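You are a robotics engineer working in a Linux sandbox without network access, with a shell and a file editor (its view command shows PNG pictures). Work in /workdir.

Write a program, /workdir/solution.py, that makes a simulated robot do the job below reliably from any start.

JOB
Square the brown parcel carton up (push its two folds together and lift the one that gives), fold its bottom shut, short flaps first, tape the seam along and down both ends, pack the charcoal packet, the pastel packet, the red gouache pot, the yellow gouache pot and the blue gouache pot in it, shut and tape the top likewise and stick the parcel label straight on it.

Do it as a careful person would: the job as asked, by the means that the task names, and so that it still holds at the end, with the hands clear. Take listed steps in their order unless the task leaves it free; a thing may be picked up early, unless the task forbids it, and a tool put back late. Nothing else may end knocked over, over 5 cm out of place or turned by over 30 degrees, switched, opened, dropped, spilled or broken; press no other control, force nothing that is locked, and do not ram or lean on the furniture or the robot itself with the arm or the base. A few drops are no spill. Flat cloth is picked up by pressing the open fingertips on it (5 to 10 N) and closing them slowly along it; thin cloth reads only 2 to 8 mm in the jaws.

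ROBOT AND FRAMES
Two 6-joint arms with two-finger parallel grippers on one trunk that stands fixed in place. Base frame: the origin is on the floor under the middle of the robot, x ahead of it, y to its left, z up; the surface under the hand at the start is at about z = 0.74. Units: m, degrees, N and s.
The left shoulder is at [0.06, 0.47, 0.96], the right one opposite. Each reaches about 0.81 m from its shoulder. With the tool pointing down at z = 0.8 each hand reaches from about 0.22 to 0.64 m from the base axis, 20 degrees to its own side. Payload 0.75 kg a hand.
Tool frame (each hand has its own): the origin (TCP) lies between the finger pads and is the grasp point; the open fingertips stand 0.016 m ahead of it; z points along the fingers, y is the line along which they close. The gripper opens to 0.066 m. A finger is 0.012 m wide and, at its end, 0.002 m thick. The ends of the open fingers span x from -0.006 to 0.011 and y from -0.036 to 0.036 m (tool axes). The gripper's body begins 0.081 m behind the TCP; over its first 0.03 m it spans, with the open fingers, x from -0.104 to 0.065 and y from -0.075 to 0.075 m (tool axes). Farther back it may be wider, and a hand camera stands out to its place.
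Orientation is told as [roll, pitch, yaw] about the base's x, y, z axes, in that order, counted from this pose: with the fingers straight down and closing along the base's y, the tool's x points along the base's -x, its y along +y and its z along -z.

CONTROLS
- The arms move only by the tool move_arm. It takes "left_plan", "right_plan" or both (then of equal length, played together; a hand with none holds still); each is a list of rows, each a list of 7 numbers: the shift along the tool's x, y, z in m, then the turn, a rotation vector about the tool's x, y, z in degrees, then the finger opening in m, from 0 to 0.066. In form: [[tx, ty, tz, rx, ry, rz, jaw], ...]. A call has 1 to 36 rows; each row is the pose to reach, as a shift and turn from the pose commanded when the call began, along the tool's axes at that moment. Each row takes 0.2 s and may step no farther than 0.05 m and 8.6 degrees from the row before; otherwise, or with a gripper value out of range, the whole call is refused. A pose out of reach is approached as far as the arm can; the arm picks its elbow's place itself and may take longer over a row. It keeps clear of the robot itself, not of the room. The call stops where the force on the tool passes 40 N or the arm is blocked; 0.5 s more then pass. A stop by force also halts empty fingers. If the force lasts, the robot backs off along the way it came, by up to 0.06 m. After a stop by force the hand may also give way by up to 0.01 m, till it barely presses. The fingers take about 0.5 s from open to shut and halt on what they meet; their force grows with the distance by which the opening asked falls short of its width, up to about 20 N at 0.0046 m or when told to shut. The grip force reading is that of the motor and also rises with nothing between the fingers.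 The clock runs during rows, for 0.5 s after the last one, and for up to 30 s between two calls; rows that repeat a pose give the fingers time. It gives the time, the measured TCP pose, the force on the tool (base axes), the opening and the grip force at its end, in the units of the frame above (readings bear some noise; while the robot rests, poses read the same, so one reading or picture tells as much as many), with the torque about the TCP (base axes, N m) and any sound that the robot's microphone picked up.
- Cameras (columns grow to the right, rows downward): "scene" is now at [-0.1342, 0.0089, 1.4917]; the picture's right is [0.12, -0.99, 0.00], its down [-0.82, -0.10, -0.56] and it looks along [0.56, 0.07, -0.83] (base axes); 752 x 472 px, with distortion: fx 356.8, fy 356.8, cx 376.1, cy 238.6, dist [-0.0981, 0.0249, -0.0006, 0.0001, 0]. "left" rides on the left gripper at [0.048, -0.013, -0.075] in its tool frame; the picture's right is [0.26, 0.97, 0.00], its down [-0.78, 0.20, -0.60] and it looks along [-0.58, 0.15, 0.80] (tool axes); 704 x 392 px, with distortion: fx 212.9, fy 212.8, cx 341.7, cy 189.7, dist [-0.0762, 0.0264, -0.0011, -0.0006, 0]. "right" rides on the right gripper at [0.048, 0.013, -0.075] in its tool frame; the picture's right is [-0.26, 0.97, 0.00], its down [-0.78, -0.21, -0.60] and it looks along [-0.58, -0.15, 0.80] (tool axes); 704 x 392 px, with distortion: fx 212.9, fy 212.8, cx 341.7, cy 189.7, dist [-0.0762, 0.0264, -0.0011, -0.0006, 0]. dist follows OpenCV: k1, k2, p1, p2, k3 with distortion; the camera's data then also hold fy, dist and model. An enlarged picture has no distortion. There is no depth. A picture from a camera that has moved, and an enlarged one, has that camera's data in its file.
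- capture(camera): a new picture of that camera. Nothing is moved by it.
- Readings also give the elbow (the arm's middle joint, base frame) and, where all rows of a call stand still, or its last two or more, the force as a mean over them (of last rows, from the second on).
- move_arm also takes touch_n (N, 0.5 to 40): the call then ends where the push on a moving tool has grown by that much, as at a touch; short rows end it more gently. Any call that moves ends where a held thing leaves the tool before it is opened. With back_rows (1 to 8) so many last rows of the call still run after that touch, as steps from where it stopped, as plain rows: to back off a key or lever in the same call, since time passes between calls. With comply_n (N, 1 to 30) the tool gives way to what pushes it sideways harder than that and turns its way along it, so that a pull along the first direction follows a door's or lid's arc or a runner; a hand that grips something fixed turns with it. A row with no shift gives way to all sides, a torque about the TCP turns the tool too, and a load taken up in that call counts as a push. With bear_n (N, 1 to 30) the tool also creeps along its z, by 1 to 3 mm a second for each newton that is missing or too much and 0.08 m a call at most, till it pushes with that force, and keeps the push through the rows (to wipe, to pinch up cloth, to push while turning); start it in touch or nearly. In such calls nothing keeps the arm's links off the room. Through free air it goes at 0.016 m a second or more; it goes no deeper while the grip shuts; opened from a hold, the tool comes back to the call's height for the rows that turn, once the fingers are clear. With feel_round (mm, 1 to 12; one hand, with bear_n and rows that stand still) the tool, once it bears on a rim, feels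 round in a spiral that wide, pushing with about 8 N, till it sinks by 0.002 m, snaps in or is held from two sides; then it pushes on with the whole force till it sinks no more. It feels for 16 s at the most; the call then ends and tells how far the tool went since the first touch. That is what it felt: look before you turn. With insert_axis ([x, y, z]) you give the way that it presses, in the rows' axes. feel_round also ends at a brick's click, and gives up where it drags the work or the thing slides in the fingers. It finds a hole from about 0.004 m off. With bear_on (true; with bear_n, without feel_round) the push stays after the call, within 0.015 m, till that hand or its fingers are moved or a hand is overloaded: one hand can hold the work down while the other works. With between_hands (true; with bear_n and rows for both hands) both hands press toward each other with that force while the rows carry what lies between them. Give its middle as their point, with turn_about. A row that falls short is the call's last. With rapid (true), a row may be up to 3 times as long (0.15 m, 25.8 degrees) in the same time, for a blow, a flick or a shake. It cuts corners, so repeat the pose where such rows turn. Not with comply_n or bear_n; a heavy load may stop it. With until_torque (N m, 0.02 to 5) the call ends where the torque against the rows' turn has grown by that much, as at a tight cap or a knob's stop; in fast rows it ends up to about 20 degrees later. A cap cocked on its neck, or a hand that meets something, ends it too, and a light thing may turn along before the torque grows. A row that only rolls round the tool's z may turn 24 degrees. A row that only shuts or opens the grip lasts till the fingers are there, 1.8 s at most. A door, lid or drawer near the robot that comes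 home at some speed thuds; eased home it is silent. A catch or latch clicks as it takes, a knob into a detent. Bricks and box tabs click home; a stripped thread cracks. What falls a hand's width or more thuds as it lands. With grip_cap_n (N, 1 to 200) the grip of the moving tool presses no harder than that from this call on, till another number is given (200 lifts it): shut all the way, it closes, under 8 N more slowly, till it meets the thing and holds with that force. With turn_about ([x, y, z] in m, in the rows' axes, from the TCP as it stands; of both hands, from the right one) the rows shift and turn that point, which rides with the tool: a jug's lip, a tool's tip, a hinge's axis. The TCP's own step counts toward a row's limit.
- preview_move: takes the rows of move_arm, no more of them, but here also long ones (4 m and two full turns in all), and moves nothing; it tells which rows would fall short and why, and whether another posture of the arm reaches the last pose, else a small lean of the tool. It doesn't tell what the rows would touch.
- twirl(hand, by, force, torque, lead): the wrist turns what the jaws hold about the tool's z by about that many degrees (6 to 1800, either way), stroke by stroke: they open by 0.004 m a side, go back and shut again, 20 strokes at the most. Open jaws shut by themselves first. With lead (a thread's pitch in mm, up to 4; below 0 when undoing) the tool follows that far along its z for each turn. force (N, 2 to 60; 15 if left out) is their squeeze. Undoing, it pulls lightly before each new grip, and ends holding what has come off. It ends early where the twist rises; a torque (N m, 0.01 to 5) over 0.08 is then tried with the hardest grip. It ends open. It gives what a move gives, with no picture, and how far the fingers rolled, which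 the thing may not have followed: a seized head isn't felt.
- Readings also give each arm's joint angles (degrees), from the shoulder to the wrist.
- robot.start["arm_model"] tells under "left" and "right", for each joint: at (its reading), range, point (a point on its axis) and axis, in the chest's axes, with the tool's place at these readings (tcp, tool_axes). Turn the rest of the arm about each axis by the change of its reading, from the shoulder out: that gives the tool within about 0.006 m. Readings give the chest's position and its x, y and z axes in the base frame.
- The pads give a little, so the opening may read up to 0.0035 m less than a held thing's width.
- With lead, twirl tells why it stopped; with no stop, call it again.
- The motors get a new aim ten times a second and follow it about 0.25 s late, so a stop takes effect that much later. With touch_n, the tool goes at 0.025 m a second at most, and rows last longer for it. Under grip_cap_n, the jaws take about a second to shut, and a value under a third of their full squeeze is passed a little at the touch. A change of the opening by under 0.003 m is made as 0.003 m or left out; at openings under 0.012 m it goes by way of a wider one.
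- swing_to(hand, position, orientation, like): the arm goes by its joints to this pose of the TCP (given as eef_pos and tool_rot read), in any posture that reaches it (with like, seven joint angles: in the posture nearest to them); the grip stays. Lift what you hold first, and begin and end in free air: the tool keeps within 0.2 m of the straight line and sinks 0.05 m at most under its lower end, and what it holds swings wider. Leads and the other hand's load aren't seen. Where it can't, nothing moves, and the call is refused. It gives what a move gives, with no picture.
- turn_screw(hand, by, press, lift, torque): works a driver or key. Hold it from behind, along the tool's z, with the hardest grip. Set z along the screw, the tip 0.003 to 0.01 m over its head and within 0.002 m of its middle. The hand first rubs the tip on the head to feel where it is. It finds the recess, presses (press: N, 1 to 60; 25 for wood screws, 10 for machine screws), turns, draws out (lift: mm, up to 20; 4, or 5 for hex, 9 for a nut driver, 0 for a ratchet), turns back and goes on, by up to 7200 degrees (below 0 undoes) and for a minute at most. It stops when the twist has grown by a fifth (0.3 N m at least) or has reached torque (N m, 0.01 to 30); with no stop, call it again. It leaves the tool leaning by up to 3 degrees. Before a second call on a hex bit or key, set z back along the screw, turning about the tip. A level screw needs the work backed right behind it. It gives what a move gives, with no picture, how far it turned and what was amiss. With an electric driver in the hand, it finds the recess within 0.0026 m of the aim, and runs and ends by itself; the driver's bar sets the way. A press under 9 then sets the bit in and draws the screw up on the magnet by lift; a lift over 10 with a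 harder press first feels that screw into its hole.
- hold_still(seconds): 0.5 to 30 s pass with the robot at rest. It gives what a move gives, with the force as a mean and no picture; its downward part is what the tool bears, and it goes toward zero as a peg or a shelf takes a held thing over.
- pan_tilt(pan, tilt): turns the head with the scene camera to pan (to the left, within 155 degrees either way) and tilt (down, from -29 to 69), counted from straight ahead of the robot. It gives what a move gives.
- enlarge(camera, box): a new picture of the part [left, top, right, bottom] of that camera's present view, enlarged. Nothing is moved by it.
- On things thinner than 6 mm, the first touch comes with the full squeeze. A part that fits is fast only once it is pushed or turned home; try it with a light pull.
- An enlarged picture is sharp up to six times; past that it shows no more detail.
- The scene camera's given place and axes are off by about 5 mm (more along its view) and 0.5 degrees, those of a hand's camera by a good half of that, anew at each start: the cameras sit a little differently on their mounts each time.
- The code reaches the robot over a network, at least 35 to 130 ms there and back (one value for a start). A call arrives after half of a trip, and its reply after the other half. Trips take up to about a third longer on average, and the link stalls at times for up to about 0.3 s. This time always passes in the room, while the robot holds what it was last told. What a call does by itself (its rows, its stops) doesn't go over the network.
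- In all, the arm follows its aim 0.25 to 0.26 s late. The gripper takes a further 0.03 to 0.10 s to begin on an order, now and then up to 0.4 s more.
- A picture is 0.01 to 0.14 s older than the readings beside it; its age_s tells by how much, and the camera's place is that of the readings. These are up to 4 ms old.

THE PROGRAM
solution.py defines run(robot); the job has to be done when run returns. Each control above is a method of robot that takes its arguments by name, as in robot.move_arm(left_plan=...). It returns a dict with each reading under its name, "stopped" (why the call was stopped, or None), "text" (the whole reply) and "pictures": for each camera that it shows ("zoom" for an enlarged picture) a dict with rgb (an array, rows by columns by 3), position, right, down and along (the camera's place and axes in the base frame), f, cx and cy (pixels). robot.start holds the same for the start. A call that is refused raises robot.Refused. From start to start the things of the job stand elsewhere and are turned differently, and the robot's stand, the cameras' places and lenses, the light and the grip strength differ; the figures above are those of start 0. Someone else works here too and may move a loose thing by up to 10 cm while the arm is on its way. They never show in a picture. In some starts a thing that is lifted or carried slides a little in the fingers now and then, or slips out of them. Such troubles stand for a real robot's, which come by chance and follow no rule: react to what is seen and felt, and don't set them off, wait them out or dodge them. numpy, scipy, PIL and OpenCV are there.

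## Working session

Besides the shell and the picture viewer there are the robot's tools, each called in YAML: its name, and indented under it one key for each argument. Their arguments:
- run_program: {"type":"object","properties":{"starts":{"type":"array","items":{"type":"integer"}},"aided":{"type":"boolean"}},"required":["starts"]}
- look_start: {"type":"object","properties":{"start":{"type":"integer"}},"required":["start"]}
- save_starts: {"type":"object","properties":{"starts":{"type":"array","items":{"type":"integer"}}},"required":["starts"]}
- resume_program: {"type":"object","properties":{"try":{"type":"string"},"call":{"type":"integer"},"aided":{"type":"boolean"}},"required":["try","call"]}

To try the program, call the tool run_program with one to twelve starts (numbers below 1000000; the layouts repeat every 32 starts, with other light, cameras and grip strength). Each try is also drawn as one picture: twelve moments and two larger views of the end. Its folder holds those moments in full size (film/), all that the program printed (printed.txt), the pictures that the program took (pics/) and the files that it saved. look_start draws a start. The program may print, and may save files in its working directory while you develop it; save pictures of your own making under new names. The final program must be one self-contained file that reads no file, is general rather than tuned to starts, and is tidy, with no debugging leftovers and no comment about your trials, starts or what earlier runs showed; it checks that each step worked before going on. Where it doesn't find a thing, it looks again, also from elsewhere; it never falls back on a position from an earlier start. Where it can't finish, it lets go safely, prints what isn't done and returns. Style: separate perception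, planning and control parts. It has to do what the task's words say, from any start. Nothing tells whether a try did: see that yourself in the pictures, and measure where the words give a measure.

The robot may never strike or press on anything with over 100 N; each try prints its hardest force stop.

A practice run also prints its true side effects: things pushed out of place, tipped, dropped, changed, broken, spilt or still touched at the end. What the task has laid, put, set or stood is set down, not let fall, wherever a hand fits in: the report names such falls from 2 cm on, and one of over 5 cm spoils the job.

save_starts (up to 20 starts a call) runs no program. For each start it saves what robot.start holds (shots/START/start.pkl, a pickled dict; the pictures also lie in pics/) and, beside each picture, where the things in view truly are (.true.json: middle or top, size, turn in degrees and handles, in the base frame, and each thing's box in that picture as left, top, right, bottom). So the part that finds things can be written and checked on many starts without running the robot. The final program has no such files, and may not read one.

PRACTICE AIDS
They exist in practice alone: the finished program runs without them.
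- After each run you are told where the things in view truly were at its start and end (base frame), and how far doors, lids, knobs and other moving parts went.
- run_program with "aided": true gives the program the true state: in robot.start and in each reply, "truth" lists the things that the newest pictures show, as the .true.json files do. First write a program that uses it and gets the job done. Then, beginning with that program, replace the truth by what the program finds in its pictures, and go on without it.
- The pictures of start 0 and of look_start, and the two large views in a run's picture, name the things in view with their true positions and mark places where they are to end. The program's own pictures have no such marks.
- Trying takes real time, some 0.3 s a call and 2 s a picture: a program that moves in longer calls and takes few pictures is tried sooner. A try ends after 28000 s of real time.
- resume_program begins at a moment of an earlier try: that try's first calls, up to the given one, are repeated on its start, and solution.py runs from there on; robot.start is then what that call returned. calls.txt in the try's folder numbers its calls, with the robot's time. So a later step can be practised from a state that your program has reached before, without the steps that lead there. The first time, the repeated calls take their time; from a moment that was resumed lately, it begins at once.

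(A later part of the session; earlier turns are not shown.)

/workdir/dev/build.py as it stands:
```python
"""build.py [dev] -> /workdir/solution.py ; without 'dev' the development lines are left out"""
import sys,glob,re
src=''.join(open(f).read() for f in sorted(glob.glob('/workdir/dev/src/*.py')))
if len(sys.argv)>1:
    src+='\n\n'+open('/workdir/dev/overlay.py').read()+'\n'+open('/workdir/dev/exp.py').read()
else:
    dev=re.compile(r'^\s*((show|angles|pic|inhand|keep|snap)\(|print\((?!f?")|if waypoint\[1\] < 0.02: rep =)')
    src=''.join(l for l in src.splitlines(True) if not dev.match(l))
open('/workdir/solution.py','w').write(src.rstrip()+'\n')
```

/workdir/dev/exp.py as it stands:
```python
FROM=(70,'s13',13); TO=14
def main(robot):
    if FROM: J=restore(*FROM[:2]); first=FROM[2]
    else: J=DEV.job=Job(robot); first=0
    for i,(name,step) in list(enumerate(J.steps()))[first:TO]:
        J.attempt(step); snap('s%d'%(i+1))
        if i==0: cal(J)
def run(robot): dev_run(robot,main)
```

View /workdir/dev/a.png

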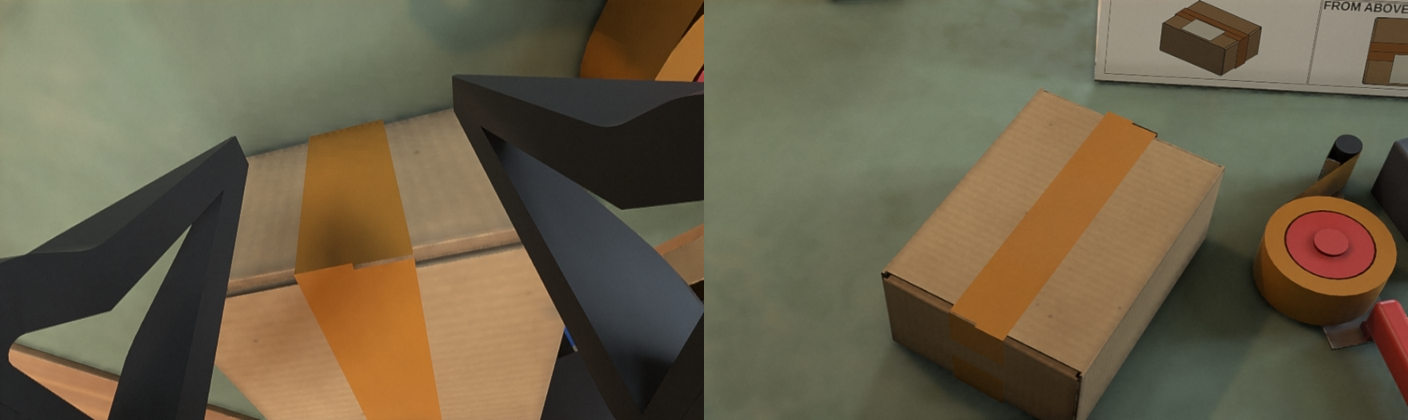

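```bash
cd /workdir; rm -rf dev/src_071; cp -r dev/src dev/src_071; python3 dev/build.py; python3 -m py_compile solution.py && wc solution.py; sed -n 1,545p solution.py
```

```text
  2374  12881 112713 solution.py
"""Squares a flat carton up, tapes its bottom, packs it, tapes its top and labels it.

Parts: measures, geometry, control (Arms), perception (Eyes), planning (hand poses) and the job.
Lengths are in metres and angles in degrees. Poses are 4 x 4 matrices in the base frame.
"""
import itertools
from collections import Counter
from contextlib import suppress
from dataclasses import dataclass, field, replace
from functools import partial

import cv2
import numpy as np
from scipy.ndimage import map_coordinates
from scipy.optimize import least_squares, minimize
from scipy.spatial.transform import Rotation

# ======================================================================================
# Measures
# ======================================================================================

TABLE_Z, BOARD_Z, TABLE_HALF_WIDTH = 0.74, 0.748, 0.6
LEFT, RIGHT = "left", "right"
HANDS = (LEFT, RIGHT)
JAW_OPEN = 0.066
FULL_GRIP, SWINGING_GRIP, GENTLE_GRIP = 200, 12.5, 8
FINGERTIP = np.array([0.003, 0.0, 0.015])  # midway between the ends of the fingers, in the tool frame

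# Carton frame: origin amid the walls, x along the seam, z toward the flaps being worked on.
LENGTH, WIDTH, WALL, FLAP, CARD = 0.24, 0.17, 0.10, 0.085, 0.004
END = LENGTH / 2 + CARD                 # outer face of an end wall
SIDE = WIDTH / 2 + CARD                 # outer face of a long wall
LID = 0.053                             # outer face of the shut long flaps
SHORT_HINGE, LONG_HINGE = 0.047, 0.051  # heights of the flaps' creases
FLAT_HALF = (LENGTH + WIDTH) / 2        # from the middle of the flat carton to a fold

# Gun frame, as it lies: x from the handle to the roller, z up.
GUN_Z = 0.029
GUN_ROLLER = np.array([0.1415, -0.0505, 0.0])
ROLLER = GUN_ROLLER + [0.0, 0.0, GUN_Z]
GUN_ROLL = np.array([0.036, 0.0085, 0.0])
GUN_HOLD = np.array([-0.050, -0.0155, -0.006])
GUN_MASS, GUN_WEIGHT_AT = 0.58, np.array([0.02, 0.0, GUN_Z])
GUN_HANG, GUN_SLIDE = 50, -0.005  # how it swings down and slides in a light grip, till its handle rests on the hand
ROLLER_RADIUS, ROLL_RADIUS, HANDLE_WIDTH = 0.012, 0.054, 0.022

# Label frame: origin in its middle, x from the end that is pinched to the free one.
LABEL_LENGTH, LABEL_WIDTH, LABEL_Z = 0.114, 0.076, 0.075
FEEDER_MIDDLE, FEEDER_HALF = np.array([0.026, 0.0]), np.array([0.06, 0.059])
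LABEL_FREE = 0.101                # what stands out of the jaws
LABEL_BEND, LABEL_DROOP = 45, 11  # the slope of its held end, and by how much the rest hangs down from that


class Trouble(Exception):
    """A step cannot be carried out."""


class Slipped(Trouble):
    """What a hand held has left its jaws."""


# ======================================================================================
# Geometry
# ======================================================================================

X, Y, Z = np.eye(3)
DOWN = np.diag([-1.0, 1.0, -1.0])


def unit(vector):
    vector = np.asarray(vector, float)
    return vector / np.linalg.norm(vector)


def cos_sin(angle):
    return np.cos(np.radians(angle)), np.sin(np.radians(angle))


def turn(axis, angle):
    return Rotation.from_rotvec(unit(axis) * np.radians(angle)).as_matrix()


def rolled(rotation, angle):
    return rotation @ turn(Z, angle)


def turn_vector(rotation):
    return np.degrees(Rotation.from_matrix(rotation).as_rotvec())


def wrap(angle, period=360):
    return (angle + period / 2) % period - period / 2


def pose(position, rotation=np.eye(3)):
    matrix = np.eye(4)
    matrix[:3, :3], matrix[:3, 3] = rotation, position
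    return matrix


def level(x, y, z, yaw):
    return pose([x, y, z], turn(Z, yaw))


def yaw_of(frame):
    return np.degrees(np.arctan2(frame[1, 0], frame[0, 0]))


def invert(frame):
    return pose(-frame[:3, :3].T @ frame[:3, 3], frame[:3, :3].T)


def place(frame, points):
    """Points given in a frame, in that frame's parent."""
    return np.asarray(points, float) @ frame[:3, :3].T + frame[:3, 3]


def shifted(frame, offset):
    return pose(frame[:3, 3] + offset, frame[:3, :3])


def raised(frame, height):
    return shifted(frame, height * Z)


def backed(tool, distance):
    return shifted(tool, -distance * tool[:3, 2])


def blend(first, second, share):
    change = Rotation.from_matrix(first[:3, :3].T @ second[:3, :3]).as_rotvec()
    return pose(first[:3, 3] * (1 - share) + second[:3, 3] * share,
                first[:3, :3] @ Rotation.from_rotvec(share * change).as_matrix())


def apart(first, second):
    """Distance and angle between two poses."""
    change = invert(first) @ second
    return np.linalg.norm(change[:3, 3]), np.linalg.norm(turn_vector(change[:3, :3]))


def close(first, second, distance, angle):
    return bool(np.all(np.less(apart(first, second), (distance, angle))))


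def moved(first, second, distance, angle):
    """Whether a thing that looks the same from both ends has another place in two frames."""
    return not any(close(first @ level(0, 0, 0, yaw), second, distance, angle) for yaw in (0, 180))


def block(xs, ys, zs):
    return np.array(list(itertools.product(xs, ys, zs)), float)


def drum(x, y, radius, zs):
    return np.array([[x + radius * cos, y + radius * sin, z]
                     for cos, sin in map(cos_sin, range(0, 360, 15)) for z in zs])


def tool_axes(pointing, closing):
    z = unit(pointing)
    y = unit(closing - z * (closing @ z))
    return np.column_stack([np.cross(y, z), y, z])


# ======================================================================================
# Control: arm model
# ======================================================================================

SHOULDER = {LEFT: np.array([0.06, 0.47, 0.96]), RIGHT: np.array([0.06, -0.47, 0.96])}
MIRROR = {LEFT: -1, RIGHT: 1}
UPPER_ARM, FOREARM, HAND = np.array([0.06, 0.0, 0.3]), 0.3, 0.2
EASY_STRETCH = 0.574
JOINT_LOW = np.array([-174, -103, 3, -174, -104, -174])
JOINT_HIGH = np.array([174, 69, 177, 174, 125, 174])
FLANGE = np.column_stack([-Z, Y, X])
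PARK_JOINTS = np.array([0.0, -22.0, 112.0, 0.0, 90.0, 0.0])


def chain(hand, joints):
    """The tool pose, and a point on and the direction of each joint's axis."""
    side, shoulder = MIRROR[hand], SHOULDER[hand]
    waist = turn(Z, side * joints[0])
    upper = waist @ turn(Y, joints[1])
    elbow = shoulder + upper @ UPPER_ARM
    fore = upper @ turn(Y, joints[2] - 90)
    wrist = elbow + FOREARM * fore[:, 0]
    twisted = fore @ turn(X, side * joints[3])
    bent = twisted @ turn(Y, joints[4])
    flange = bent @ turn(X, side * joints[5])
    points = np.array([shoulder, shoulder, elbow, elbow, wrist, wrist])
    axes = np.array([side * Z, waist[:, 1], waist[:, 1], side * fore[:, 0], twisted[:, 1], side * bent[:, 0]])
    return pose(wrist + HAND * flange[:, 0], flange @ FLANGE), points, axes


def tool_at(hand, joints):
    return chain(hand, joints)[0]


def corrected(hand, tool, joints, offset):
    """The true pose of a tool whose joint readings are off by the given angles."""
    return tool_at(hand, joints + offset) @ invert(tool_at(hand, joints)) @ tool


def stretch(hand, tool):
    """The distance from the shoulder to the wrist."""
    return np.linalg.norm(backed(tool, HAND)[:3, 3] - SHOULDER[hand])


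def postures(hand, tool):
    """The elbow-up joint angles within range that reach a tool pose."""
    side = MIRROR[hand]
    wrist = tool[:3, 3] - HAND * tool[:3, 2] - SHOULDER[hand]
    out, span, upper = np.hypot(*wrist[:2]), np.linalg.norm(wrist), np.linalg.norm(UPPER_ARM)
    cosine = (upper ** 2 + span ** 2 - FOREARM ** 2) / (2 * upper * span)
    if abs(cosine) > 1:
        return []
    waist = np.degrees(np.arctan2(wrist[1], wrist[0]))
    rise = np.arctan2(wrist[2], out) + np.arccos(cosine)
    shoulder = np.degrees(np.arctan2(UPPER_ARM[2], UPPER_ARM[0]) - rise)
    droop = -np.degrees(np.arctan2(wrist[2] - upper * np.sin(rise), out - upper * np.cos(rise)))
    local = (turn(Z, waist) @ turn(Y, droop)).T @ tool[:3, :3] @ FLANGE.T
    roll = np.degrees(np.arctan2(local[1, 0], -local[2, 0]))
    bend = np.degrees(np.arccos(np.clip(local[0, 0], -1, 1)))
    rest = (turn(X, roll) @ turn(Y, bend)).T @ local
    twist = np.degrees(np.arctan2(rest[2, 1], rest[1, 1]))
    arm = [side * waist, shoulder, droop - shoulder + 90]
    found = [np.array(arm + [side * wrap(roll + flip), sign * bend, side * wrap(twist + flip)])
             for flip, sign in ((0, 1), (180, -1))]
    return [joints for joints in found if (joints >= JOINT_LOW).all() and (joints <= JOINT_HIGH).all()]


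def nearest_posture(hand, tool, like):
    return min(postures(hand, tool), key=lambda joints: np.abs(joints - like).sum(), default=None)


def subdivide(paths, step, angle):
    """Waypoint lists of equal length, cut into equally many small steps."""
    fine = {hand: [] for hand in paths}
    for index in range(1, len(next(iter(paths.values())))):
        gaps = np.array([apart(path[index - 1], path[index]) for path in paths.values()])
        count = max(1, int(np.ceil((gaps / [step, angle]).max() - 1e-6)))
        for hand, path in paths.items():
            fine[hand] += [blend(path[index - 1], path[index], (i + 1) / count) for i in range(count)]
    return fine


def worst_jump(hand, joints, path):
    """The largest joint step while following a path from a posture."""
    worst = 0.0
    for tool in subdivide({hand: [path[0]] + list(path)}, 0.02, 5)[hand]:
        following = nearest_posture(hand, tool, joints)
        if following is None:
            return np.inf
        worst, joints = max(worst, np.abs(following - joints).max()), following
    return worst


def posture_for(hand, path, like):
    """Joint angles at the start of a path from which all of it can be followed, or None."""
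    rated = [(max(worst_jump(hand, joints, path), 15) + 0.01 * np.abs(joints - like).sum(), joints)
             for joints in postures(hand, path[0])]
    return min((item for item in rated if item[0] < 50), key=lambda item: item[0], default=(0, None))[1]


def joint_steps(first, stations, angle=7):
    """Postures a few degrees apart on straight lines through the stations."""
    steps = []
    for begin, goal in zip([first] + list(stations), stations):
        count = max(1, int(np.ceil(np.abs(goal - begin).max() / angle)))
        steps += list(np.linspace(begin, goal, count + 1)[1:])
    return steps


def parked(joints):
    """The parked arm with about the same wrist angles."""
    return np.r_[PARK_JOINTS[:3], joints[3], np.copysign(np.clip(abs(joints[4]), 20, 90), joints[4]), joints[5]]


def stays_high(hand, first, second):
    """Whether the fingertips stay about as high on the way as at its lower end, or above all things."""
    tips = np.array([tool_at(hand, joints)[:3, 3] for joints in np.linspace(first, second, 13)])
    floor = np.where(np.abs(tips[:, 1]) > 0.3, 0.93, 1.05)
    return bool((tips[:, 2] > np.minimum(floor, min(tips[0, 2], tips[-1, 2]) - 0.01)).all())


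def way_between(hand, first, second):
    """Stations from one posture to another. The wrist bends through straight only in the parked arm."""
    if first[4] * second[4] > 0:
        direct = stays_high(hand, first, second) and np.abs(second - first)[3:].max() < 100
        return [second] if direct else [parked(first), parked(second), second]
    before = np.r_[PARK_JOINTS[:3], (first[3] + second[3]) / 2, np.copysign(20, first[4]), (first[5] + second[5]) / 2]
    return [parked(first), before, before * [1, 1, 1, 1, -1, 1], parked(second), second]


def sag_and_friction(hand, joints, load):
    """By how much each soft joint sinks under gravity, and trails behind when it turns."""
    tool, points, axes = chain(hand, joints)
    shoulder, elbow, wrist = points[::2]

    def lever(point):
        return -np.cross(axes, point - points)[:, 2]

    torque = (0.8 * lever((shoulder + elbow) / 2) * [1, 1, 0, 0, 0, 0]
              + 0.7 * lever((elbow + wrist) / 2) * [1, 1, 1, 0, 0, 0]
              + lever(0.55 * wrist + 0.45 * tool[:3, 3]) + load[0] * lever(place(tool, load[1])))
    sag = torque * [0, -1.56, -0.57, -4.76, -2.75, 0] + [0, -0.13, -0.15, 0, 0, 0]
    return sag, np.abs(torque) * [0, 0.46, 0.61, 0, 0, 0] + [0.17, 0.64, 0.18, 0.17, 0.25, 0.17]


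# ======================================================================================
# Control: moving the arms
# ======================================================================================

NO_LOAD = (0.0, np.zeros(3))
MAX_ROWS, ROW_STEP, ROW_ANGLE = 36, 0.048, 8.3


@dataclass
class Aim:
    """Where a hand is meant to be, and the command that brings its soft joints there."""
    wanted: np.ndarray
    joints: np.ndarray
    command: np.ndarray
    drag: np.ndarray = field(default_factory=lambda: np.zeros(6))


class Arms:
    """Moves the hands along wanted poses, making up for the joints' sag and friction."""

    def __init__(self, robot):
        self.robot = robot
        self.reading = robot.start
        self.sounds = []
        self.busy = set()
        self.adrift = set()  # hands whose commanded pose is known only roughly
        self.load = {hand: NO_LOAD for hand in HANDS}
        self.offset = {hand: np.zeros(6) for hand in HANDS}
        self.trim = {hand: np.zeros(6) for hand in HANDS}
        self.jaw = {hand: min(self.width(hand), JAW_OPEN) for hand in HANDS}
        self.aim = {hand: self._aim_here(hand) for hand in HANDS}

    def call(self, name, **arguments):
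        try:
            reply = getattr(self.robot, name)(**arguments)
        except self.robot.Refused as refusal:
            raise Trouble(f"{name} was refused: {refusal}") from refusal
        if "left_eef_pos" in reply:
            self.reading = reply
        self.sounds += [sound.strip() for sound in str(reply.get("heard") or "").split(",") if sound]
        return reply

    def told(self, hand):
        """The tool pose and the joint angles as the motors read them."""
        rotation = Rotation.from_euler("xyz", self.reading[hand + "_tool_rot"], degrees=True)
        return (pose(self.reading[hand + "_eef_pos"], rotation.as_matrix() @ DOWN),
                np.delete(self.reading[hand + "_joint angles"], 2))

    def measured(self, hand):
        return corrected(hand, *self.told(hand), self.offset[hand])

    def joints(self, hand):
        return self.told(hand)[1] + self.offset[hand]

    def width(self, hand):
        return self.reading[hand + "_grip_width"]

    def force(self, hand):
        """The force on the tool; the joints' friction shows in it too."""
        return np.array(self.reading[hand + "_wrist_force"])

    def wanted(self, hand):
        return self.aim[hand].wanted

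    def lag(self, hand):
        """How far the hand is held off its wanted place; it grows with the force of a contact."""
        return self.measured(hand)[:3, 3] - self.wanted(hand)[:3, 3]

    def set_offset(self, hand, offset):
        """Takes on new errors of the joint readings; the hand stays where it is."""
        aim = self.aim[hand]
        aim.joints = aim.joints + offset - self.offset[hand]
        aim.wanted, self.offset[hand] = tool_at(hand, aim.joints), offset

    def free_hands(self):
        """The hands that hold nothing and are up in the air."""
        return [hand for hand in HANDS if hand not in self.busy and self.wanted(hand)[2, 3] > TABLE_Z + 0.07]

    def _aim_here(self, hand):
        here = self.measured(hand)
        joints = nearest_posture(hand, here, self.joints(hand))
        return Aim(here, self.joints(hand) if joints is None else joints, self.told(hand)[0])

    def _aim_next(self, hand, last, joints, wanted):
        drag = np.clip(last.drag + (joints - last.joints) / 0.12, -1, 1)
        sag, friction = sag_and_friction(hand, joints, self.load[hand])
        command = tool_at(hand, joints - self.offset[hand] + sag + friction * drag + self.trim[hand])
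        return Aim(wanted, joints, command, drag)

    def _aims_along(self, hand, path):
        aims = [self.aim[hand]]
        for wanted in path:
            joints = nearest_posture(hand, wanted, aims[-1].joints)
            if joints is None or np.abs(joints - aims[-1].joints).max() > 100:
                raise Trouble(f"the {hand} hand cannot reach {wanted[:3, 3].round(2)}")
            aims.append(self._aim_next(hand, aims[-1], joints, wanted))
        return aims

    def _send(self, aims, options):
        """Plays lists of aims, the first of each being the present one. False after a stop."""
        commands = subdivide({hand: [aim.command for aim in aims[hand]] for hand in aims}, ROW_STEP, ROW_ANGLE)
        origins = {hand: aims[hand][0].command for hand in aims}
        count = len(next(iter(commands.values())))
        for part in np.array_split(np.arange(count), -(-count // MAX_ROWS)):
            plans = {}
            for hand in aims:
                plans[hand + "_plan"] = self._rows(hand, [invert(origins[hand]) @ commands[hand][index] for index in part])
                origins[hand] = commands[hand][part[-1]]
            idle = {hand: self.told(hand)[0] for hand in HANDS if hand not in aims}
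            reply = self.call("move_arm", **plans, **options)
            if reply["stopped"] or any("out of reach" in key for key in reply):
                self.adrift.update(aims)
                self.aim.update({hand: self._aim_here(hand) for hand in aims})
                if reply["stopped"]:
                    self._restore(idle)
                if "left the tool" in (reply["stopped"] or ""):
                    raise Slipped("something has slipped out of the jaws")
                return False
        self.aim.update({hand: aims[hand][-1] for hand in aims})
        return True

    def _restore(self, idle):
        """A stop also turns the command of a resting hand into its measured pose; this gives the old one again."""
        for hand, tool in idle.items():
            self.adrift.add(hand)
            steps = subdivide({hand: [np.eye(4), invert(tool) @ self.aim[hand].command]}, ROW_STEP, ROW_ANGLE)[hand]
            self.call("move_arm", **{hand + "_plan": self._rows(hand, steps)})

    def _rows(self, hand, changes):
        return [[*change[:3, 3].tolist(), *turn_vector(change[:3, :3]).tolist(), float(self.jaw[hand])]
                for change in changes]

    def move(self, paths, step=0.025, angle=5.5, jaws=None, hold=0, **options):
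        """Moves hands together through their waypoints. False if a force stopped them."""
        paths = {hand: [path] if isinstance(path, np.ndarray) else list(path) for hand, path in paths.items()}
        count = max(map(len, paths.values()), default=1)
        for hand, opening in (jaws or {}).items():
            self.jaw[hand] = opening
            paths.setdefault(hand, [self.wanted(hand)] * count)
        fine = subdivide({hand: [self.wanted(hand)] + path for hand, path in paths.items()}, step, angle)
        return self._send({hand: self._aims_along(hand, path + path[-1:] * hold) for hand, path in fine.items()},
                          options)

    def follow(self, paths, tries=3, despite_slip=False, **options):
        """As move, but after a stop it goes on from the nearest part of the paths."""
        paths = {hand: [path] if isinstance(path, np.ndarray) else list(path) for hand, path in paths.items()}
        paths = subdivide({hand: [self.wanted(hand)] + path for hand, path in paths.items()},
                          options.get("step", 0.025), options.get("angle", 5.5))
        for _ in range(tries):
            try:
                if self.move(paths, **options):
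                    return
            except Slipped:
                if not despite_slip:
                    raise
            gaps = sum(np.array([apart(self.measured(hand), tool) for tool in path]) @ [1, 0.003]
                       for hand, path in paths.items())
            paths = {hand: path[int(np.argmin(gaps)):] for hand, path in paths.items()}
        raise Trouble("something is in the way of the hands")

    def grip(self, jaws, force=None):
        options = {} if force is None else {"grip_cap_n": force}
        self.move({}, jaws=jaws, hold=3 if force is None else 7, **options)

    def wait(self, seconds):
        self.call("hold_still", seconds=seconds)

    def synchronise(self, hand):
        """Gives an absolute command near where the hand is, for the relative moves to count from."""
        joints = self.aim[hand].joints
        aim = self._aim_next(hand, self.aim[hand], joints, tool_at(hand, joints))
        angles = Rotation.from_matrix(aim.command[:3, :3] @ DOWN).as_euler("xyz", degrees=True)
        self.call("swing_to", hand=hand, position=aim.command[:3, 3].tolist(), orientation=angles.tolist(),
                  like=np.insert(joints, 2, 0).tolist())
        self.aim[hand] = aim
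        self.adrift.discard(hand)

    def anchor(self, hand):
        """Synchronises a hand that is in free air, if there is cause for it and its posture allows."""
        if hand in self.adrift or np.linalg.norm(self.lag(hand)) > 0.009:
            with suppress(Trouble):
                self.synchronise(hand)

    def glide(self, hand, stations):
        """Goes by the joints through the given postures, in free air."""
        self.trim[hand] = np.zeros(6)
        for _ in range(3):
            aims = [self.aim[hand]]
            for joints in joint_steps(aims[0].joints, stations):
                aims.append(self._aim_next(hand, aims[-1], joints, tool_at(hand, joints)))
            if self._send({hand: aims}, {}):
                return self.anchor(hand)
            steps = np.array([aim.joints for aim in aims])
            stations = steps[np.abs(steps - self.aim[hand].joints).sum(axis=1).argmin():]
        raise Trouble(f"the {hand} arm is blocked")

    def park(self, hand):
        """Takes a hand that is clear of things out of the camera's view."""
        joints = self.aim[hand].joints
        if not self.parked(hand):
            self.glide(hand, [parked(joints)])

    def parked(self, *hands):
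        return any(np.abs(self.aim[hand].joints[:3] - PARK_JOINTS[:3]).max() < 5 for hand in hands)

    def travel(self, hand, path):
        """Goes to the start of a path in a posture that suits all of it."""
        now = self.aim[hand].joints
        joints = posture_for(hand, path, now)
        if joints is None:
            raise Trouble(f"the {hand} hand has no posture for {path[0][:3, 3].round(2)}")
        self.glide(hand, way_between(hand, now, joints))

    def take_up_lag(self, *hands):
        """From the next move on, makes up for what the hands now lag by in free air."""
        for hand in hands:
            joints = nearest_posture(hand, self.measured(hand), self.aim[hand].joints)
            if joints is not None:
                self.trim[hand] = np.clip(self.trim[hand] + self.aim[hand].joints - joints, -3, 3)

    def feel_down(self, hand, depth=0.012):
        """Lowers a hand by small steps until it rests on something. False if it meets nothing."""
        for _ in range(int(depth / 0.002) + 1):
            before = self.measured(hand)[2, 3]
            if not self.move({hand: raised(self.wanted(hand), -0.002)}, hold=1):
                return False
            if before - self.measured(hand)[2, 3] < 0.0005 and self.lag(hand)[2] > 0.002:
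                return True
        return False


# ======================================================================================
# Perception: pictures and shapes in them
# ======================================================================================
```

```bash
cd /workdir; sed -n 546,1110p solution.py
```

```text
def ramp(values, low, high):
    """-1 below the low value, 1 above the high one."""
    return np.clip((values - low) / (high - low) * 2 - 1, -1, 1)


def all_of(*scores):
    return np.minimum.reduce(scores)


class View:
    """An undistorted picture. Its hues count from that of the table, which takes out the colour cast."""

    def __init__(self, picture, mount=np.eye(4), table_hue=(0.0, 0.0)):
        axes = np.column_stack([picture["right"], picture["down"], picture["along"]])
        self.told = pose(picture["position"], axes)
        self.camera = self.told @ mount
        self.focal, self.centre = picture["f"], np.array([picture["cx"], picture["cy"]])
        self.rgb = cv2.GaussianBlur(picture["rgb"].astype(np.float32), (0, 0), 0.8)
        logs = np.log(self.rgb + 4)
        self.light = logs.mean(axis=2)
        self.red = logs[..., 0] - logs[..., 1] - np.float32(table_hue[0])
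        self.yellow = logs[..., 1] - logs[..., 2] - np.float32(table_hue[1])
        self.seen = np.ones(self.light.shape, bool)

    def hide(self, solids):
        """Sets aside what these dark solids may cover."""
        coloured = (np.maximum.reduce([brown(self), red(self), orange(self)]) > 0.5) | (
            (table_green(self) > 0.5) & (self.light > table_light(self) - 0.3))
        self.seen &= (self.mask(solids) == 0) | coloured

    def only_seen(self, evidence):
        return (evidence * self.seen).astype(np.float32)

    def project(self, points):
        local = place(invert(self.camera), points)
        return self.centre + self.focal * local[..., :2] / local[..., 2:]

    def on_level(self, pixels, height):
        """Where the rays through pixels meet a level plane."""
        flat = (np.asarray(pixels, float) - self.centre) / self.focal
        rays = np.concatenate([flat, np.ones_like(flat[..., :1])], axis=-1) @ self.camera[:3, :3].T
        return self.camera[:3, 3] + rays * (height - self.camera[2, 3]) / rays[..., 2:]

    def scale(self, point):
        """Pixels per metre at a point."""
        return self.focal / place(invert(self.camera), point)[2]

    def mask(self, solids, margin=0):
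        """The pixels covered by convex solids, each given by its corners, and so many more all round."""
        mask = np.zeros(self.light.shape, np.uint8)
        for corners in solids:
            pixels = np.clip(self.project(corners), -4000, 4000)
            cv2.fillConvexPoly(mask, cv2.convexHull(np.round(pixels * 16).astype(np.int32)), 1, cv2.LINE_8, 4)
        return cv2.dilate(mask, np.ones((2 * margin + 1,) * 2, np.uint8)) if margin else mask

    def sample(self, image, points):
        pixels = self.project(points)
        return map_coordinates(image, [pixels[..., 1], pixels[..., 0]], order=1, cval=0.0)


def grey(view):
    return all_of(ramp(-view.yellow, 0.04, 0.12), ramp(-np.abs(view.red - 0.08), -0.26, -0.16),
                  ramp(view.yellow, -0.55, -0.42))


def table_green(view):
    return all_of(ramp(-view.red, -0.14, -0.04), ramp(view.red, -0.26, -0.16), ramp(view.yellow, -0.26, -0.16))


def brown(view):
    return all_of(ramp(view.red, 0.11, 0.21), ramp(view.yellow - view.red, -0.48, -0.36),
                  ramp(-view.yellow, -0.46, -0.36), ramp(view.yellow, -0.12, -0.02))


def card(view):
    """Brown, or greyer where the table's light falls on it. The orange of tape speaks neither for nor against it."""
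    greyer = all_of(ramp(view.red - 0.3 * view.yellow, 0.05, 0.11), ramp(view.yellow - view.red, -0.48, -0.36),
                    ramp(-view.yellow, -0.46, -0.36), ramp(view.yellow, -0.1, -0.02))
    return np.maximum.reduce([brown(view), greyer, np.minimum(orange(view), 0)])


def red(view):
    return all_of(ramp(view.red - view.yellow, 0.36, 0.52), ramp(view.red, 0.3, 0.4))


def orange(view):
    return all_of(ramp(view.red + view.yellow, 0.75, 0.95), ramp(view.yellow, 0.2, 0.3))


def yellow(view):
    return all_of(ramp(view.yellow, 0.2, 0.3), ramp(view.yellow - view.red, -0.06, 0.06))


def blue(view):
    return ramp(-view.yellow, 0.36, 0.5)


def green(view):
    return all_of(ramp(0.5 * np.maximum(view.yellow, 0) - view.red, 0.14, 0.26), ramp(-view.red, -0.06, 0.02))


def table_light(view):
    bare = (table_green(view) > 0) & view.seen
    return float(np.median(view.light[bare] if bare.sum() > 500 else view.light))


def black(view):
    """Dark or neutral, as a black thing with a white label is. What is dark and tinted may be either."""
    dark = ramp(table_light(view) - view.light, 0.6, 1.0)
    untinted = ramp(-np.hypot(view.red, view.yellow), -0.42, -0.3)
    return np.maximum(grey(view), all_of(dark, np.maximum(untinted, 0)))


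def white(view):
    """Bright paper, with the print on it filled in."""
    light = cv2.morphologyEx(view.light, cv2.MORPH_CLOSE, np.ones((9, 9), np.uint8))
    return all_of(ramp(light - table_light(view), 0.05, 0.45), ramp(-cv2.medianBlur(view.yellow, 5), -0.02, 0.06))


def paper(view, sheet):
    """What has the colour that the picture shows amid a sheet with the given corners."""
    light = cv2.morphologyEx(view.light, cv2.MORPH_CLOSE, np.ones((9, 9), np.uint8))
    middle = view.mask([(sheet + sheet.mean(axis=0)) / 2]) > 0
    channels = (cv2.medianBlur(view.red, 5), cv2.medianBlur(view.yellow, 5), 0.25 * light)
    return ramp(-np.linalg.norm([channel - np.median(channel[middle]) for channel in channels], axis=0), -0.16, -0.07)


def among_goods(colour):
    """Evidence for a coloured thing. Wood speaks against it, the table and other colours a little, print not at all."""
    def evidence(view):
        others = np.maximum.reduce([other(view) for other in (red, yellow, blue, green, table_green)])
        against = np.maximum(np.minimum(brown(view), -grey(view)), 0.4 * np.minimum(others, -grey(view)))
        own = colour(view)
        return np.where(own > 0, own, -np.maximum(against, 0))

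    return evidence


def taken_in(view, evidence, solids):
    return cv2.sumElems(cv2.multiply(evidence, view.mask(solids), dtype=cv2.CV_32F))[0]


def refine(score, start, steps):
    """The parameters near the given ones that score highest."""
    def cost(change):
        return -score(start + change * steps)

    start, steps = np.asarray(start, float), np.asarray(steps, float)
    change = np.zeros(len(start))
    for size in (1.0, 0.4):
        simplex = change + size * np.vstack([np.zeros(len(start)), np.eye(len(start))])
        change = minimize(cost, change, method="Nelder-Mead",
                          options={"initial_simplex": simplex, "xatol": 0.03, "fatol": np.inf}).x
    return start + change * steps


def agreement(view, evidence, solids):
    """The share of a model that is in view, and the shares of that part which speak for and against it."""
    mask = view.mask(solids) > 0
    area = max(cv2.contourArea(cv2.convexHull(view.project(corners).astype(np.float32))) for corners in solids)
    shown = evidence[mask & view.seen]
    count = max(len(shown), 1)
    return count / max(mask.sum(), area, 1), (shown > 0.2).sum() / count, (shown < -0.2).sum() / count


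def search(view, evidence, solids, height, centre, reach, yaws, cell=0.004):
    """The x, y and yaw of the few places where the plan of the solids best matches the evidence on a level plane."""
    half = int(max(np.linalg.norm(corners[:, :2], axis=1).max() for corners in solids) / cell) + 4
    count = int(reach / cell)
    steps = np.arange(-count - half, count + half + 1) * cell
    grid = np.stack(np.broadcast_arrays(centre[0] + steps, centre[1] + steps[:, None], height), axis=-1)
    plan = np.where(np.abs(grid[..., 1]) < TABLE_HALF_WIDTH, view.sample(evidence, grid), -0.5).astype(np.float32)
    scores = []
    for yaw in yaws:
        inside = np.zeros((2 * half + 1,) * 2, np.float32)
        for corners in solids:
            cells = np.round((corners @ turn(Z, yaw).T)[:, :2] / cell + half).astype(np.int32)
            cv2.fillConvexPoly(inside, cv2.convexHull(cells), 1)
        ring = cv2.dilate(inside, np.ones((7, 7), np.uint8)) - inside
        scores.append(cv2.matchTemplate(plan, inside - 0.5 * ring, cv2.TM_CCORR))
    best, turned, found = np.max(scores, axis=0), np.argmax(scores, axis=0), []
    enough = 0.4 * best.max()
    while len(found) < 4 and best.max() > max(enough, 0):
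        column, row = cv2.minMaxLoc(best)[3]
        found.append([centre[0] + (column - count) * cell, centre[1] + (row - count) * cell, yaws[turned[row, column]]])
        cv2.circle(best, (column, row), half + 4, 0, -1)
    return found


@dataclass(frozen=True, eq=False)
class Thing:
    """Something that lies on a level surface: its convex solids, with the origin at its foot."""
    name: str
    solids: tuple
    colour: object
    foot: float
    yaws: range

    @property
    def size(self):
        return np.ptp(np.vstack(self.solids), axis=0)

    @property
    def round(self):
        return len(self.yaws) == 1

    def at(self, frame):
        return [place(frame, corners) for corners in self.solids]


def packet(name, length, height, colour):
    return Thing(name, (block((-length / 2, length / 2), (-0.0225, 0.0225), (0, height)),), colour, BOARD_Z,
                 range(-90, 90, 6))


def pot(name, colour):
    return Thing(name, (drum(0, 0, 0.021, (0, 0.036)), drum(0, 0, 0.019, (0.036, 0.052))), among_goods(colour), BOARD_Z,
                 range(1))


def tipped(standing_pot):
    """The same pot, lying on its side."""
    solid = drum(0, 0, 0.0205, (-0.026, 0.026)) @ turn(Y, 90).T + 0.021 * Z
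    return replace(standing_pot, solids=(solid,), yaws=range(-90, 90, 10))


def wedge(half_length, half_width):
    """A part of the flat carton, which stands a little off the table toward its right fold."""
    across = (-half_width, half_width)
    return np.vstack([block((-half_length,), across, (0.0, 0.008)), block((half_length,), across, (0.006, 0.014)),
                      block((WIDTH - FLAT_HALF,), across, (0.0, 0.014))])


GOODS = (packet("charcoal packet", 0.14, 0.024, black), packet("pastel packet", 0.085, 0.022, among_goods(green)),
         pot("red gouache pot", red), pot("yellow gouache pot", yellow), pot("blue gouache pot", blue))
FLAT_CARTON = Thing("carton", (wedge(FLAT_HALF + 0.002, WALL / 2), wedge(FLAT_HALF - 0.003, WALL / 2 + FLAP)),
                    brown, TABLE_Z, range(-180, 0, 4))
GUN = Thing("tape gun", (block((-0.153, -0.033), (-0.0255, -0.0055), (0.014, 0.044)), drum(0.036, 0.0085, 0.037, (0.054,))),
            red, TABLE_Z, range(-180, 180, 5))
LABEL = Thing("label", (block((-LABEL_LENGTH / 2, LABEL_LENGTH / 2), (-LABEL_WIDTH / 2, LABEL_WIDTH / 2), (0,)),),
              white, TABLE_Z + LABEL_Z, range(-90, 90, 5))


GUN_COLOURED = (GUN.solids[0], drum(*GUN_ROLL[:2], ROLL_RADIUS, (0.006, 0.054)),
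                np.vstack([drum(*GUN_ROLLER[:2], ROLLER_RADIUS + 0.001, (0.006, 0.054)), block((0.075,), (0.045,), (0.006, 0.054))]))


def gun_grip(hang=GUN_HANG, slide=GUN_SLIDE):
    """The hand's pose in the gun's frame, with the gun swung down in the jaws."""
    return pose(GUN_HOLD + [slide, 0.0, GUN_Z - 0.004], turn(Y, -hang) @ rolled(DOWN, 180))


def label_grip(across=0.0, skew=0.0):
    """The hand's pose in the frame of the label's held end; the fingers come aslant from the right."""
    axes = tool_axes(turn(Z, 45) @ X, Z)
    return level(0.0, across, 0.0, skew) @ pose(-axes @ FINGERTIP, axes)


def hanging_label(tool, error, across, skew):
    """Corners of the label in a hand, whose place is in error by so much toward the label's free end."""
    sheet = block((LABEL_FREE - LABEL_LENGTH, LABEL_FREE), (-LABEL_WIDTH / 2, LABEL_WIDTH / 2), (0.0,))
    return place(tool @ invert(label_grip(across, skew)), sheet @ turn(Y, LABEL_DROOP).T + error * turn(Y, -LABEL_BEND) @ X)


def rim_share(view, score, solids):
    """The share of the pixels just outside a model that have a positive score."""
    rim = (view.mask(solids, 7) > view.mask(solids, 2)) & view.seen
    return (score[rim] > 0.2).sum() / max(rim.sum(), 1)


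def sighting(view, evidence, thing, start):
    """The frame of a thing about a given x, y and yaw, and how well it fits there; None if it is not there."""
    def score(height, guess):
        return sum(taken_in(view, evidence, [corners]) for corners in thing.at(level(*guess[:2], height, guess[2])))

    found = start
    for foot in (thing.foot, TABLE_Z):
        found = refine(partial(score, foot), found, [0.006, 0.006, 0.0 if thing.round else 4.0])
        frame = level(*found[:2], foot, found[2])
        if foot != BOARD_Z or rim_share(view, table_green(view), thing.at(frame)) < 0.8:
            break
    shown, for_it, against_it = agreement(view, evidence, thing.at(frame))
    rim = rim_share(view, evidence, thing.at(frame))
    on_table = abs(frame[1, 3]) < TABLE_HALF_WIDTH - 0.02
    fits = rim < 0.55 and shown > 0.45 and for_it > 0.42 and against_it < 0.6 * min(for_it, 0.6)
    return (frame, for_it - against_it - rim) if on_table and fits else None


def locate(view, thing, near, reach):
    """The likeliest sighting of a thing near a place, or None if the picture does not show it."""
    evidence = view.only_seen(thing.colour(view))
    height = thing.foot + np.vstack(thing.solids)[:, 2].max() - 0.3 * thing.size[2]
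    starts = search(view, evidence, thing.solids, height, near, reach, thing.yaws)
    return next(filter(None, (sighting(view, evidence, thing, start) for start in starts)), None)


def fit_carton(view, evidence, model, start, bends):
    """The model that best fits a carton that may have been moved; its parameters are x, y, yaw and some angles."""
    def score(guess):
        return taken_in(view, evidence, model(guess).solids())

    changes = block(np.linspace(-0.09, 0.09, 7), np.linspace(-0.09, 0.09, 7), (-15, 0, 15))
    found = max(start + np.pad(changes, ((0, 0), (0, len(bends)))), key=score)
    for steps in ([0.02, 0.02, 8, *np.multiply(bends, 0.3)], [0.006, 0.006, 2, *bends]):
        found = refine(score, found, steps)
    return model(found)


@dataclass(frozen=True)
class Tube:
    """The carton lying on a long wall, with its walls at an angle to each other and its far flaps shut or straight."""
    x: float
    y: float
    yaw: float
    angle: float
    shut: bool = False

    @classmethod
    def of(cls, flat, angle):
        """The flat carton, opened to an angle."""
        return cls(*place(flat, (cos_sin(angle)[0] - 1) * WIDTH / 2 * X)[:2], yaw_of(flat), angle)

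    @property
    def frame(self):
        height = TABLE_Z + CARD + cos_sin(self.angle)[1] * WIDTH / 2
        return pose([self.x, self.y, height], turn(Z, self.yaw) @ turn(X, 90))

    @property
    def flat(self):
        """The frame that it has when it is pressed flat."""
        return level(self.x, self.y, TABLE_Z, self.yaw) @ pose((1 - cos_sin(self.angle)[0]) * WIDTH / 2 * X)

    def solids(self):
        cos, sin = cos_sin(self.angle)
        corners = block((-END + 0.001, END - 0.001), (-1, 1), (-LID if self.shut else -WALL / 2 - FLAP, WALL / 2 + FLAP))
        corners[:, :2] = corners[:, :1] * [1, 0] + corners[:, 1:2] * [cos * WIDTH / 2, sin * WIDTH / 2 + CARD]
        return [place(self.frame, corners)]

    def fitted(self, view, evidence):
        return fit_carton(view, evidence, lambda guess: Tube(*guess, self.shut), [self.x, self.y, self.yaw, self.angle],
                          [0 if self.shut else 8])


@dataclass(frozen=True)
class Carton:
    """The standing carton, and by how much its upper flaps are folded in."""
    frame: np.ndarray
    short: tuple = (0.0, 0.0)
    long: tuple = (0.0, 0.0)

    def solids(self):
        solids = [block((-END, END), (-SIDE, SIDE), (TABLE_Z - self.frame[2, 3], LONG_HINGE))]
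        for angles, axis, reach, half, height in ((self.short, X, END, SIDE - 0.006, SHORT_HINGE),
                                                  (self.long, Y, SIDE, END - 0.004, LONG_HINGE)):
            for side, angle in zip((-1, 1), angles):
                cos, sin = cos_sin(angle)
                axes = np.column_stack([cos * Z - sin * side * axis, np.cross(Z, axis), sin * Z + cos * side * axis])
                hinge = side * (reach - CARD / 2) * axis + height * Z
                solids.append(place(pose(hinge, axes), block((0, FLAP), (-half, half), (-CARD / 2, CARD / 2))))
        return [place(self.frame, corners) for corners in solids]

    def sprung(self):
        """The states that it may be in once its folded long flaps are let go."""
        return [replace(self, long=(angle, angle)) for angle in (0, 45, 90)]

    def fitted(self, view, evidence):
        def carton(guess):
            return Carton(level(*guess[:2], self.frame[2, 3], guess[2]), self.short, tuple(guess[3:]))

        return fit_carton(view, evidence, carton, [*self.frame[:2, 3], yaw_of(self.frame), *self.long],
                          [6 * (angle < 80) for angle in self.long])


def taped(view, carton, spot, contrast):
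    """Whether a spot on the seam's line stands out so much from the card beside it; None if it is not in view.

    Tape is yellower than card. Where it glares, it is lighter and a little redder.
    """
    def colour(across):
        points = place(carton, np.add(spot, across * Y) + block((-0.002, 0, 0.002), (-0.008, 0, 0.008), (0,)))
        points = points[view.sample(view.seen.astype(np.float32), points) > 0.9]
        channels = (view.red, view.yellow, view.light)
        return np.median([view.sample(channel, points) for channel in channels], axis=1) if len(points) > 2 else None

    on, *beside = map(colour, (0.0, -0.044, 0.044))
    excesses = [on - bare for bare in beside if bare is not None and on is not None]
    contrasts = [max(redder + 0.3 * max(lighter, 0), 0.7 * yellower) for redder, yellower, lighter in excesses]
    return bool(min(contrasts) > contrast) if contrasts else None


class Room:
    """How far places on the table are from anything that is not bare table."""
    CELL, CORNER = 0.004, np.array([0.15, -0.6])

    def __init__(self, view, leaving):
        rows, columns = np.indices((160, 300))
        grid = np.dstack([self.CORNER + self.CELL * np.dstack([rows, columns]), np.full(rows.shape, TABLE_Z)])
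        gone = view.mask(leaving, 6) > 0
        taken = view.sample(((table_green(view) < 0) & view.seen & ~gone).astype(float), grid) > 0.5
        taken = cv2.morphologyEx(taken.astype(np.uint8), cv2.MORPH_OPEN, np.ones((3, 3), np.uint8))
        self.distance = self.CELL * (cv2.distanceTransform(1 - taken, cv2.DIST_L2, 5)
                                     - cv2.distanceTransform(taken, cv2.DIST_L2, 5))

    def around(self, points):
        """The least distance of the points; below zero where they are in something."""
        cells = (points[:, :2] - self.CORNER) / self.CELL
        return map_coordinates(self.distance, cells.T, order=1, mode="nearest").min()


# ======================================================================================
# Perception: the robot itself
# ======================================================================================

DECK = block((0.0, 0.19), (-0.7, 0.7), (0.835,))
HAND_SOLIDS = (block((-0.035, 0.035), (-0.08, 0.08), (-0.19, -0.078)),
               block((-0.108, 0.0), (-0.04, 0.04), (-0.14, -0.078)),
               block((0.0, 0.075), (-0.035, 0.035), (-0.13, -0.06)))
SURVEY_POSTURES = np.array([[37, 41, 75, 25, 69, -149], [53, 34, 61, 61, 83, -159], [33, 34, 112, 94, 92, -144],
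                            [58, 40, 67, 47, 68, -79], [31, 33, 90, 65, 61, -9], [52, 36, 83, 86, 26, 45],
                            [40, 19, 115, 78, 39, 58], [48, 24, 77, 21, 83, 19]], float)
MOUNT_SPREAD = np.array([0.0035, 0.0035, 0.006, 0.4, 0.4, 0.4])
OFFSET_SPREAD = np.array([1.0, 0.8, 0.8, 2.5, 2.5, 2.0])


def finger(side, width, length=0.02, margin=0.0):
    """Corners of the end of a finger, in the tool frame."""
    def section(back):
        half, thickness = 0.0052 + 0.24 * back + margin, min(0.0015 + 0.5 * back, 0.028) + margin
        return block((-half, half), side * (width / 2 + np.array([0.0003 - margin, thickness])), (margin - back,))

    return np.vstack([section(0.0), section(min(length, 0.05)), section(length)]) + FINGERTIP


def robot_solids(hand, joints, width):
    tool, points, _ = chain(hand, joints)
    solids = [place(tool, corners) for corners in HAND_SOLIDS]
    solids += [place(tool, finger(side, width, 0.095, 0.003)) for side in (-1, 1)]
    ends = [points[0], points[2], points[4], backed(tool, 0.15)[:3, 3]]
    cube = block(*[(-0.035, 0.035)] * 3)
    return solids + [np.vstack([first + cube, second + cube]) for first, second in zip(ends, ends[1:])]


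def find_fingertips(view, tool, width):
    """Pairs of a point in the tool frame and its pixel, for each fingertip that stands out."""
    darkest, ground = np.percentile(view.rgb[..., 1], [5, 75])
    dark = np.maximum(ramp((ground - view.rgb[..., 1]) / (ground - darkest + 1), 0.3, 0.7),
                      ramp(-view.yellow, 0.06, 0.2)).astype(np.float32)
    reach, play, rim = (np.array([0.035, 0.004, 0.004]) * view.scale(tool[:3, 3])).astype(int)
    masks = [view.mask([place(tool, finger(side, width))]) for side in (-1, 1)]
    both = masks[0] | masks[1]
    left, top, wide, high = cv2.boundingRect(cv2.dilate(both, np.ones((2 * rim + 1,) * 2, np.uint8)))
    window = np.pad(dark, reach)[top:top + high + 2 * reach, left:left + wide + 2 * reach]
    rows, columns = np.indices(dark.shape)
    scores = []
    for side, mask in zip((-1, 1), masks):
        end, root = view.project(place(tool, FINGERTIP + [[0, side * width / 2, 0], [0, side * width / 2, -0.018]]))
        ahead = (columns - root[0]) * (end - root)[0] + (rows - root[1]) * (end - root)[1] > 0
        ring = cv2.dilate(mask, cv2.getStructuringElement(cv2.MORPH_ELLIPSE, (2 * rim + 1,) * 2)) > both
        template = ((mask.astype(np.float32) - ring) * ahead)[top:top + high, left:left + wide]
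        scores.append(cv2.matchTemplate(window, template / (np.abs(template).sum() + 1), cv2.TM_CCORR))
    column, row = cv2.minMaxLoc((scores[0] + scores[1])[play:-play, play:-play])[3]
    found = []
    for side, score in zip((-1, 1), scores):
        _, best, _, spot = cv2.minMaxLoc(score[row:row + 2 * play + 1, column:column + 2 * play + 1])
        point = FINGERTIP + [0, side * width / 2, -0.004]
        if best > 0.6:
            found.append((point, view.project(place(tool, point)) + np.add(spot, (column, row)) - reach))
    return found


class Calibration:
    """Finds the scene camera's mounting error and the errors of the joint readings from the fingertips."""

    def __init__(self):
        self.sightings, self.touches = [], []
        self.mount, self.offset = self._unpack(np.zeros(18))

    @staticmethod
    def _unpack(values):
        shift, tilt = np.split(values[:6] * MOUNT_SPREAD, 2)
        return (pose(shift, Rotation.from_rotvec(tilt, degrees=True).as_matrix()),
                dict(zip(HANDS, values[6:].reshape(2, 6) * OFFSET_SPREAD)))

    def _misfits(self, values):
        mount, offset = self._unpack(values)
        misfits = []
        for hand, told, point, camera, slope in self.sightings:
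            spot = place(invert(camera @ mount) @ corrected(hand, *told, offset[hand]), point)
            misfits += list(spot[:2] - slope * spot[2])
        for hand, told, corners, height in self.touches:
            misfits.append(place(corrected(hand, *told, offset[hand]), corners)[:, 2].min() - height)
        return np.r_[np.array(misfits) / 0.0008, values]

    def solve(self):
        """Returns the typical misfit that is left."""
        result = least_squares(self._misfits, np.zeros(18), loss="soft_l1")
        self.mount, self.offset = self._unpack(result.x)
        return 0.0008 * np.median(np.abs(result.fun[:-18]))


# ======================================================================================
# Perception: looking
# ======================================================================================

HEAD_TILT = 56


class Eyes:
    """Takes the pictures, and finds things in them."""

    def __init__(self, arms):
        self.arms = arms
        self.calibration = Calibration()
        self.table_hue = (0.0, 0.0)
        self.lens = None
        self.backdrop = None

    def turn_head(self, pan):
        self.arms.call("pan_tilt", pan=pan, tilt=HEAD_TILT)
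        self.lens = self.arms.call("capture", camera="scene")["pictures"]["scene"]

    def look(self, point, radius):
        """An enlarged picture that shows at least so much on every side of a point."""
        whole = View(self.lens)
        flat = (whole.project(point) - whole.centre) / whole.focal
        pixel = whole.centre + whole.focal * flat * (1 + self.lens.get("dist", [0])[0] * min(flat @ flat, 1.5))
        size = np.array(whole.light.shape[::-1])
        half = size * min(radius * whole.scale(point) / size[1], 0.5)
        pixel = np.clip(pixel, half, size - half)
        reply = self.arms.call("enlarge", camera="scene", box=np.r_[pixel - half, pixel + half].astype(int).tolist())
        view = View(reply["pictures"]["zoom"], self.calibration.mount, self.table_hue)
        view.hide([DECK] + [corners for hand in HANDS
                            for corners in robot_solids(hand, self.arms.joints(hand), self.arms.width(hand))])
        return view

    def look_from(self, hand):
        """The middle of what a hand's camera sees."""
        picture = self.arms.call("enlarge", camera=hand, box=[140, 80, 560, 314])["pictures"]["zoom"]
        tool, told = self.arms.measured(hand), View(picture).told
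        view = View(picture, invert(told) @ tool @ invert(self.arms.told(hand)[0]) @ told, self.table_hue)
        view.hide([place(tool, finger(side, self.arms.width(hand), 0.06, 0.002)) for side in (-1, 1)])
        return view

    def learn_table_hue(self):
        self.table_hue = (0.0, 0.0)
        view = self.look(np.array([0.65, 0.15, TABLE_Z]), 0.25)
        spots = block(np.linspace(0.55, 0.85, 30), np.linspace(-0.05, 0.4, 30), (TABLE_Z,))
        self.table_hue = tuple(np.median(view.sample(hue, spots)) for hue in (view.red, view.yellow))

    def sight_fingertips(self, hand):
        tool = self.arms.measured(hand)
        view = self.look(tool[:3, 3], 0.08)
        found = find_fingertips(view, tool, self.arms.width(hand))
        self.calibration.sightings += [(hand, self.arms.told(hand), point, view.told, (pixel - view.centre) / view.focal)
                                       for point, pixel in found]
        return len(found)

    def update_calibration(self):
        misfit = self.calibration.solve()
        for hand in HANDS:
            self.arms.set_offset(hand, self.calibration.offset[hand])
        return misfit

    def spot(self, thing, near, reach):
        """One look for a thing within a distance of a place. Gives its frame, or None."""
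```

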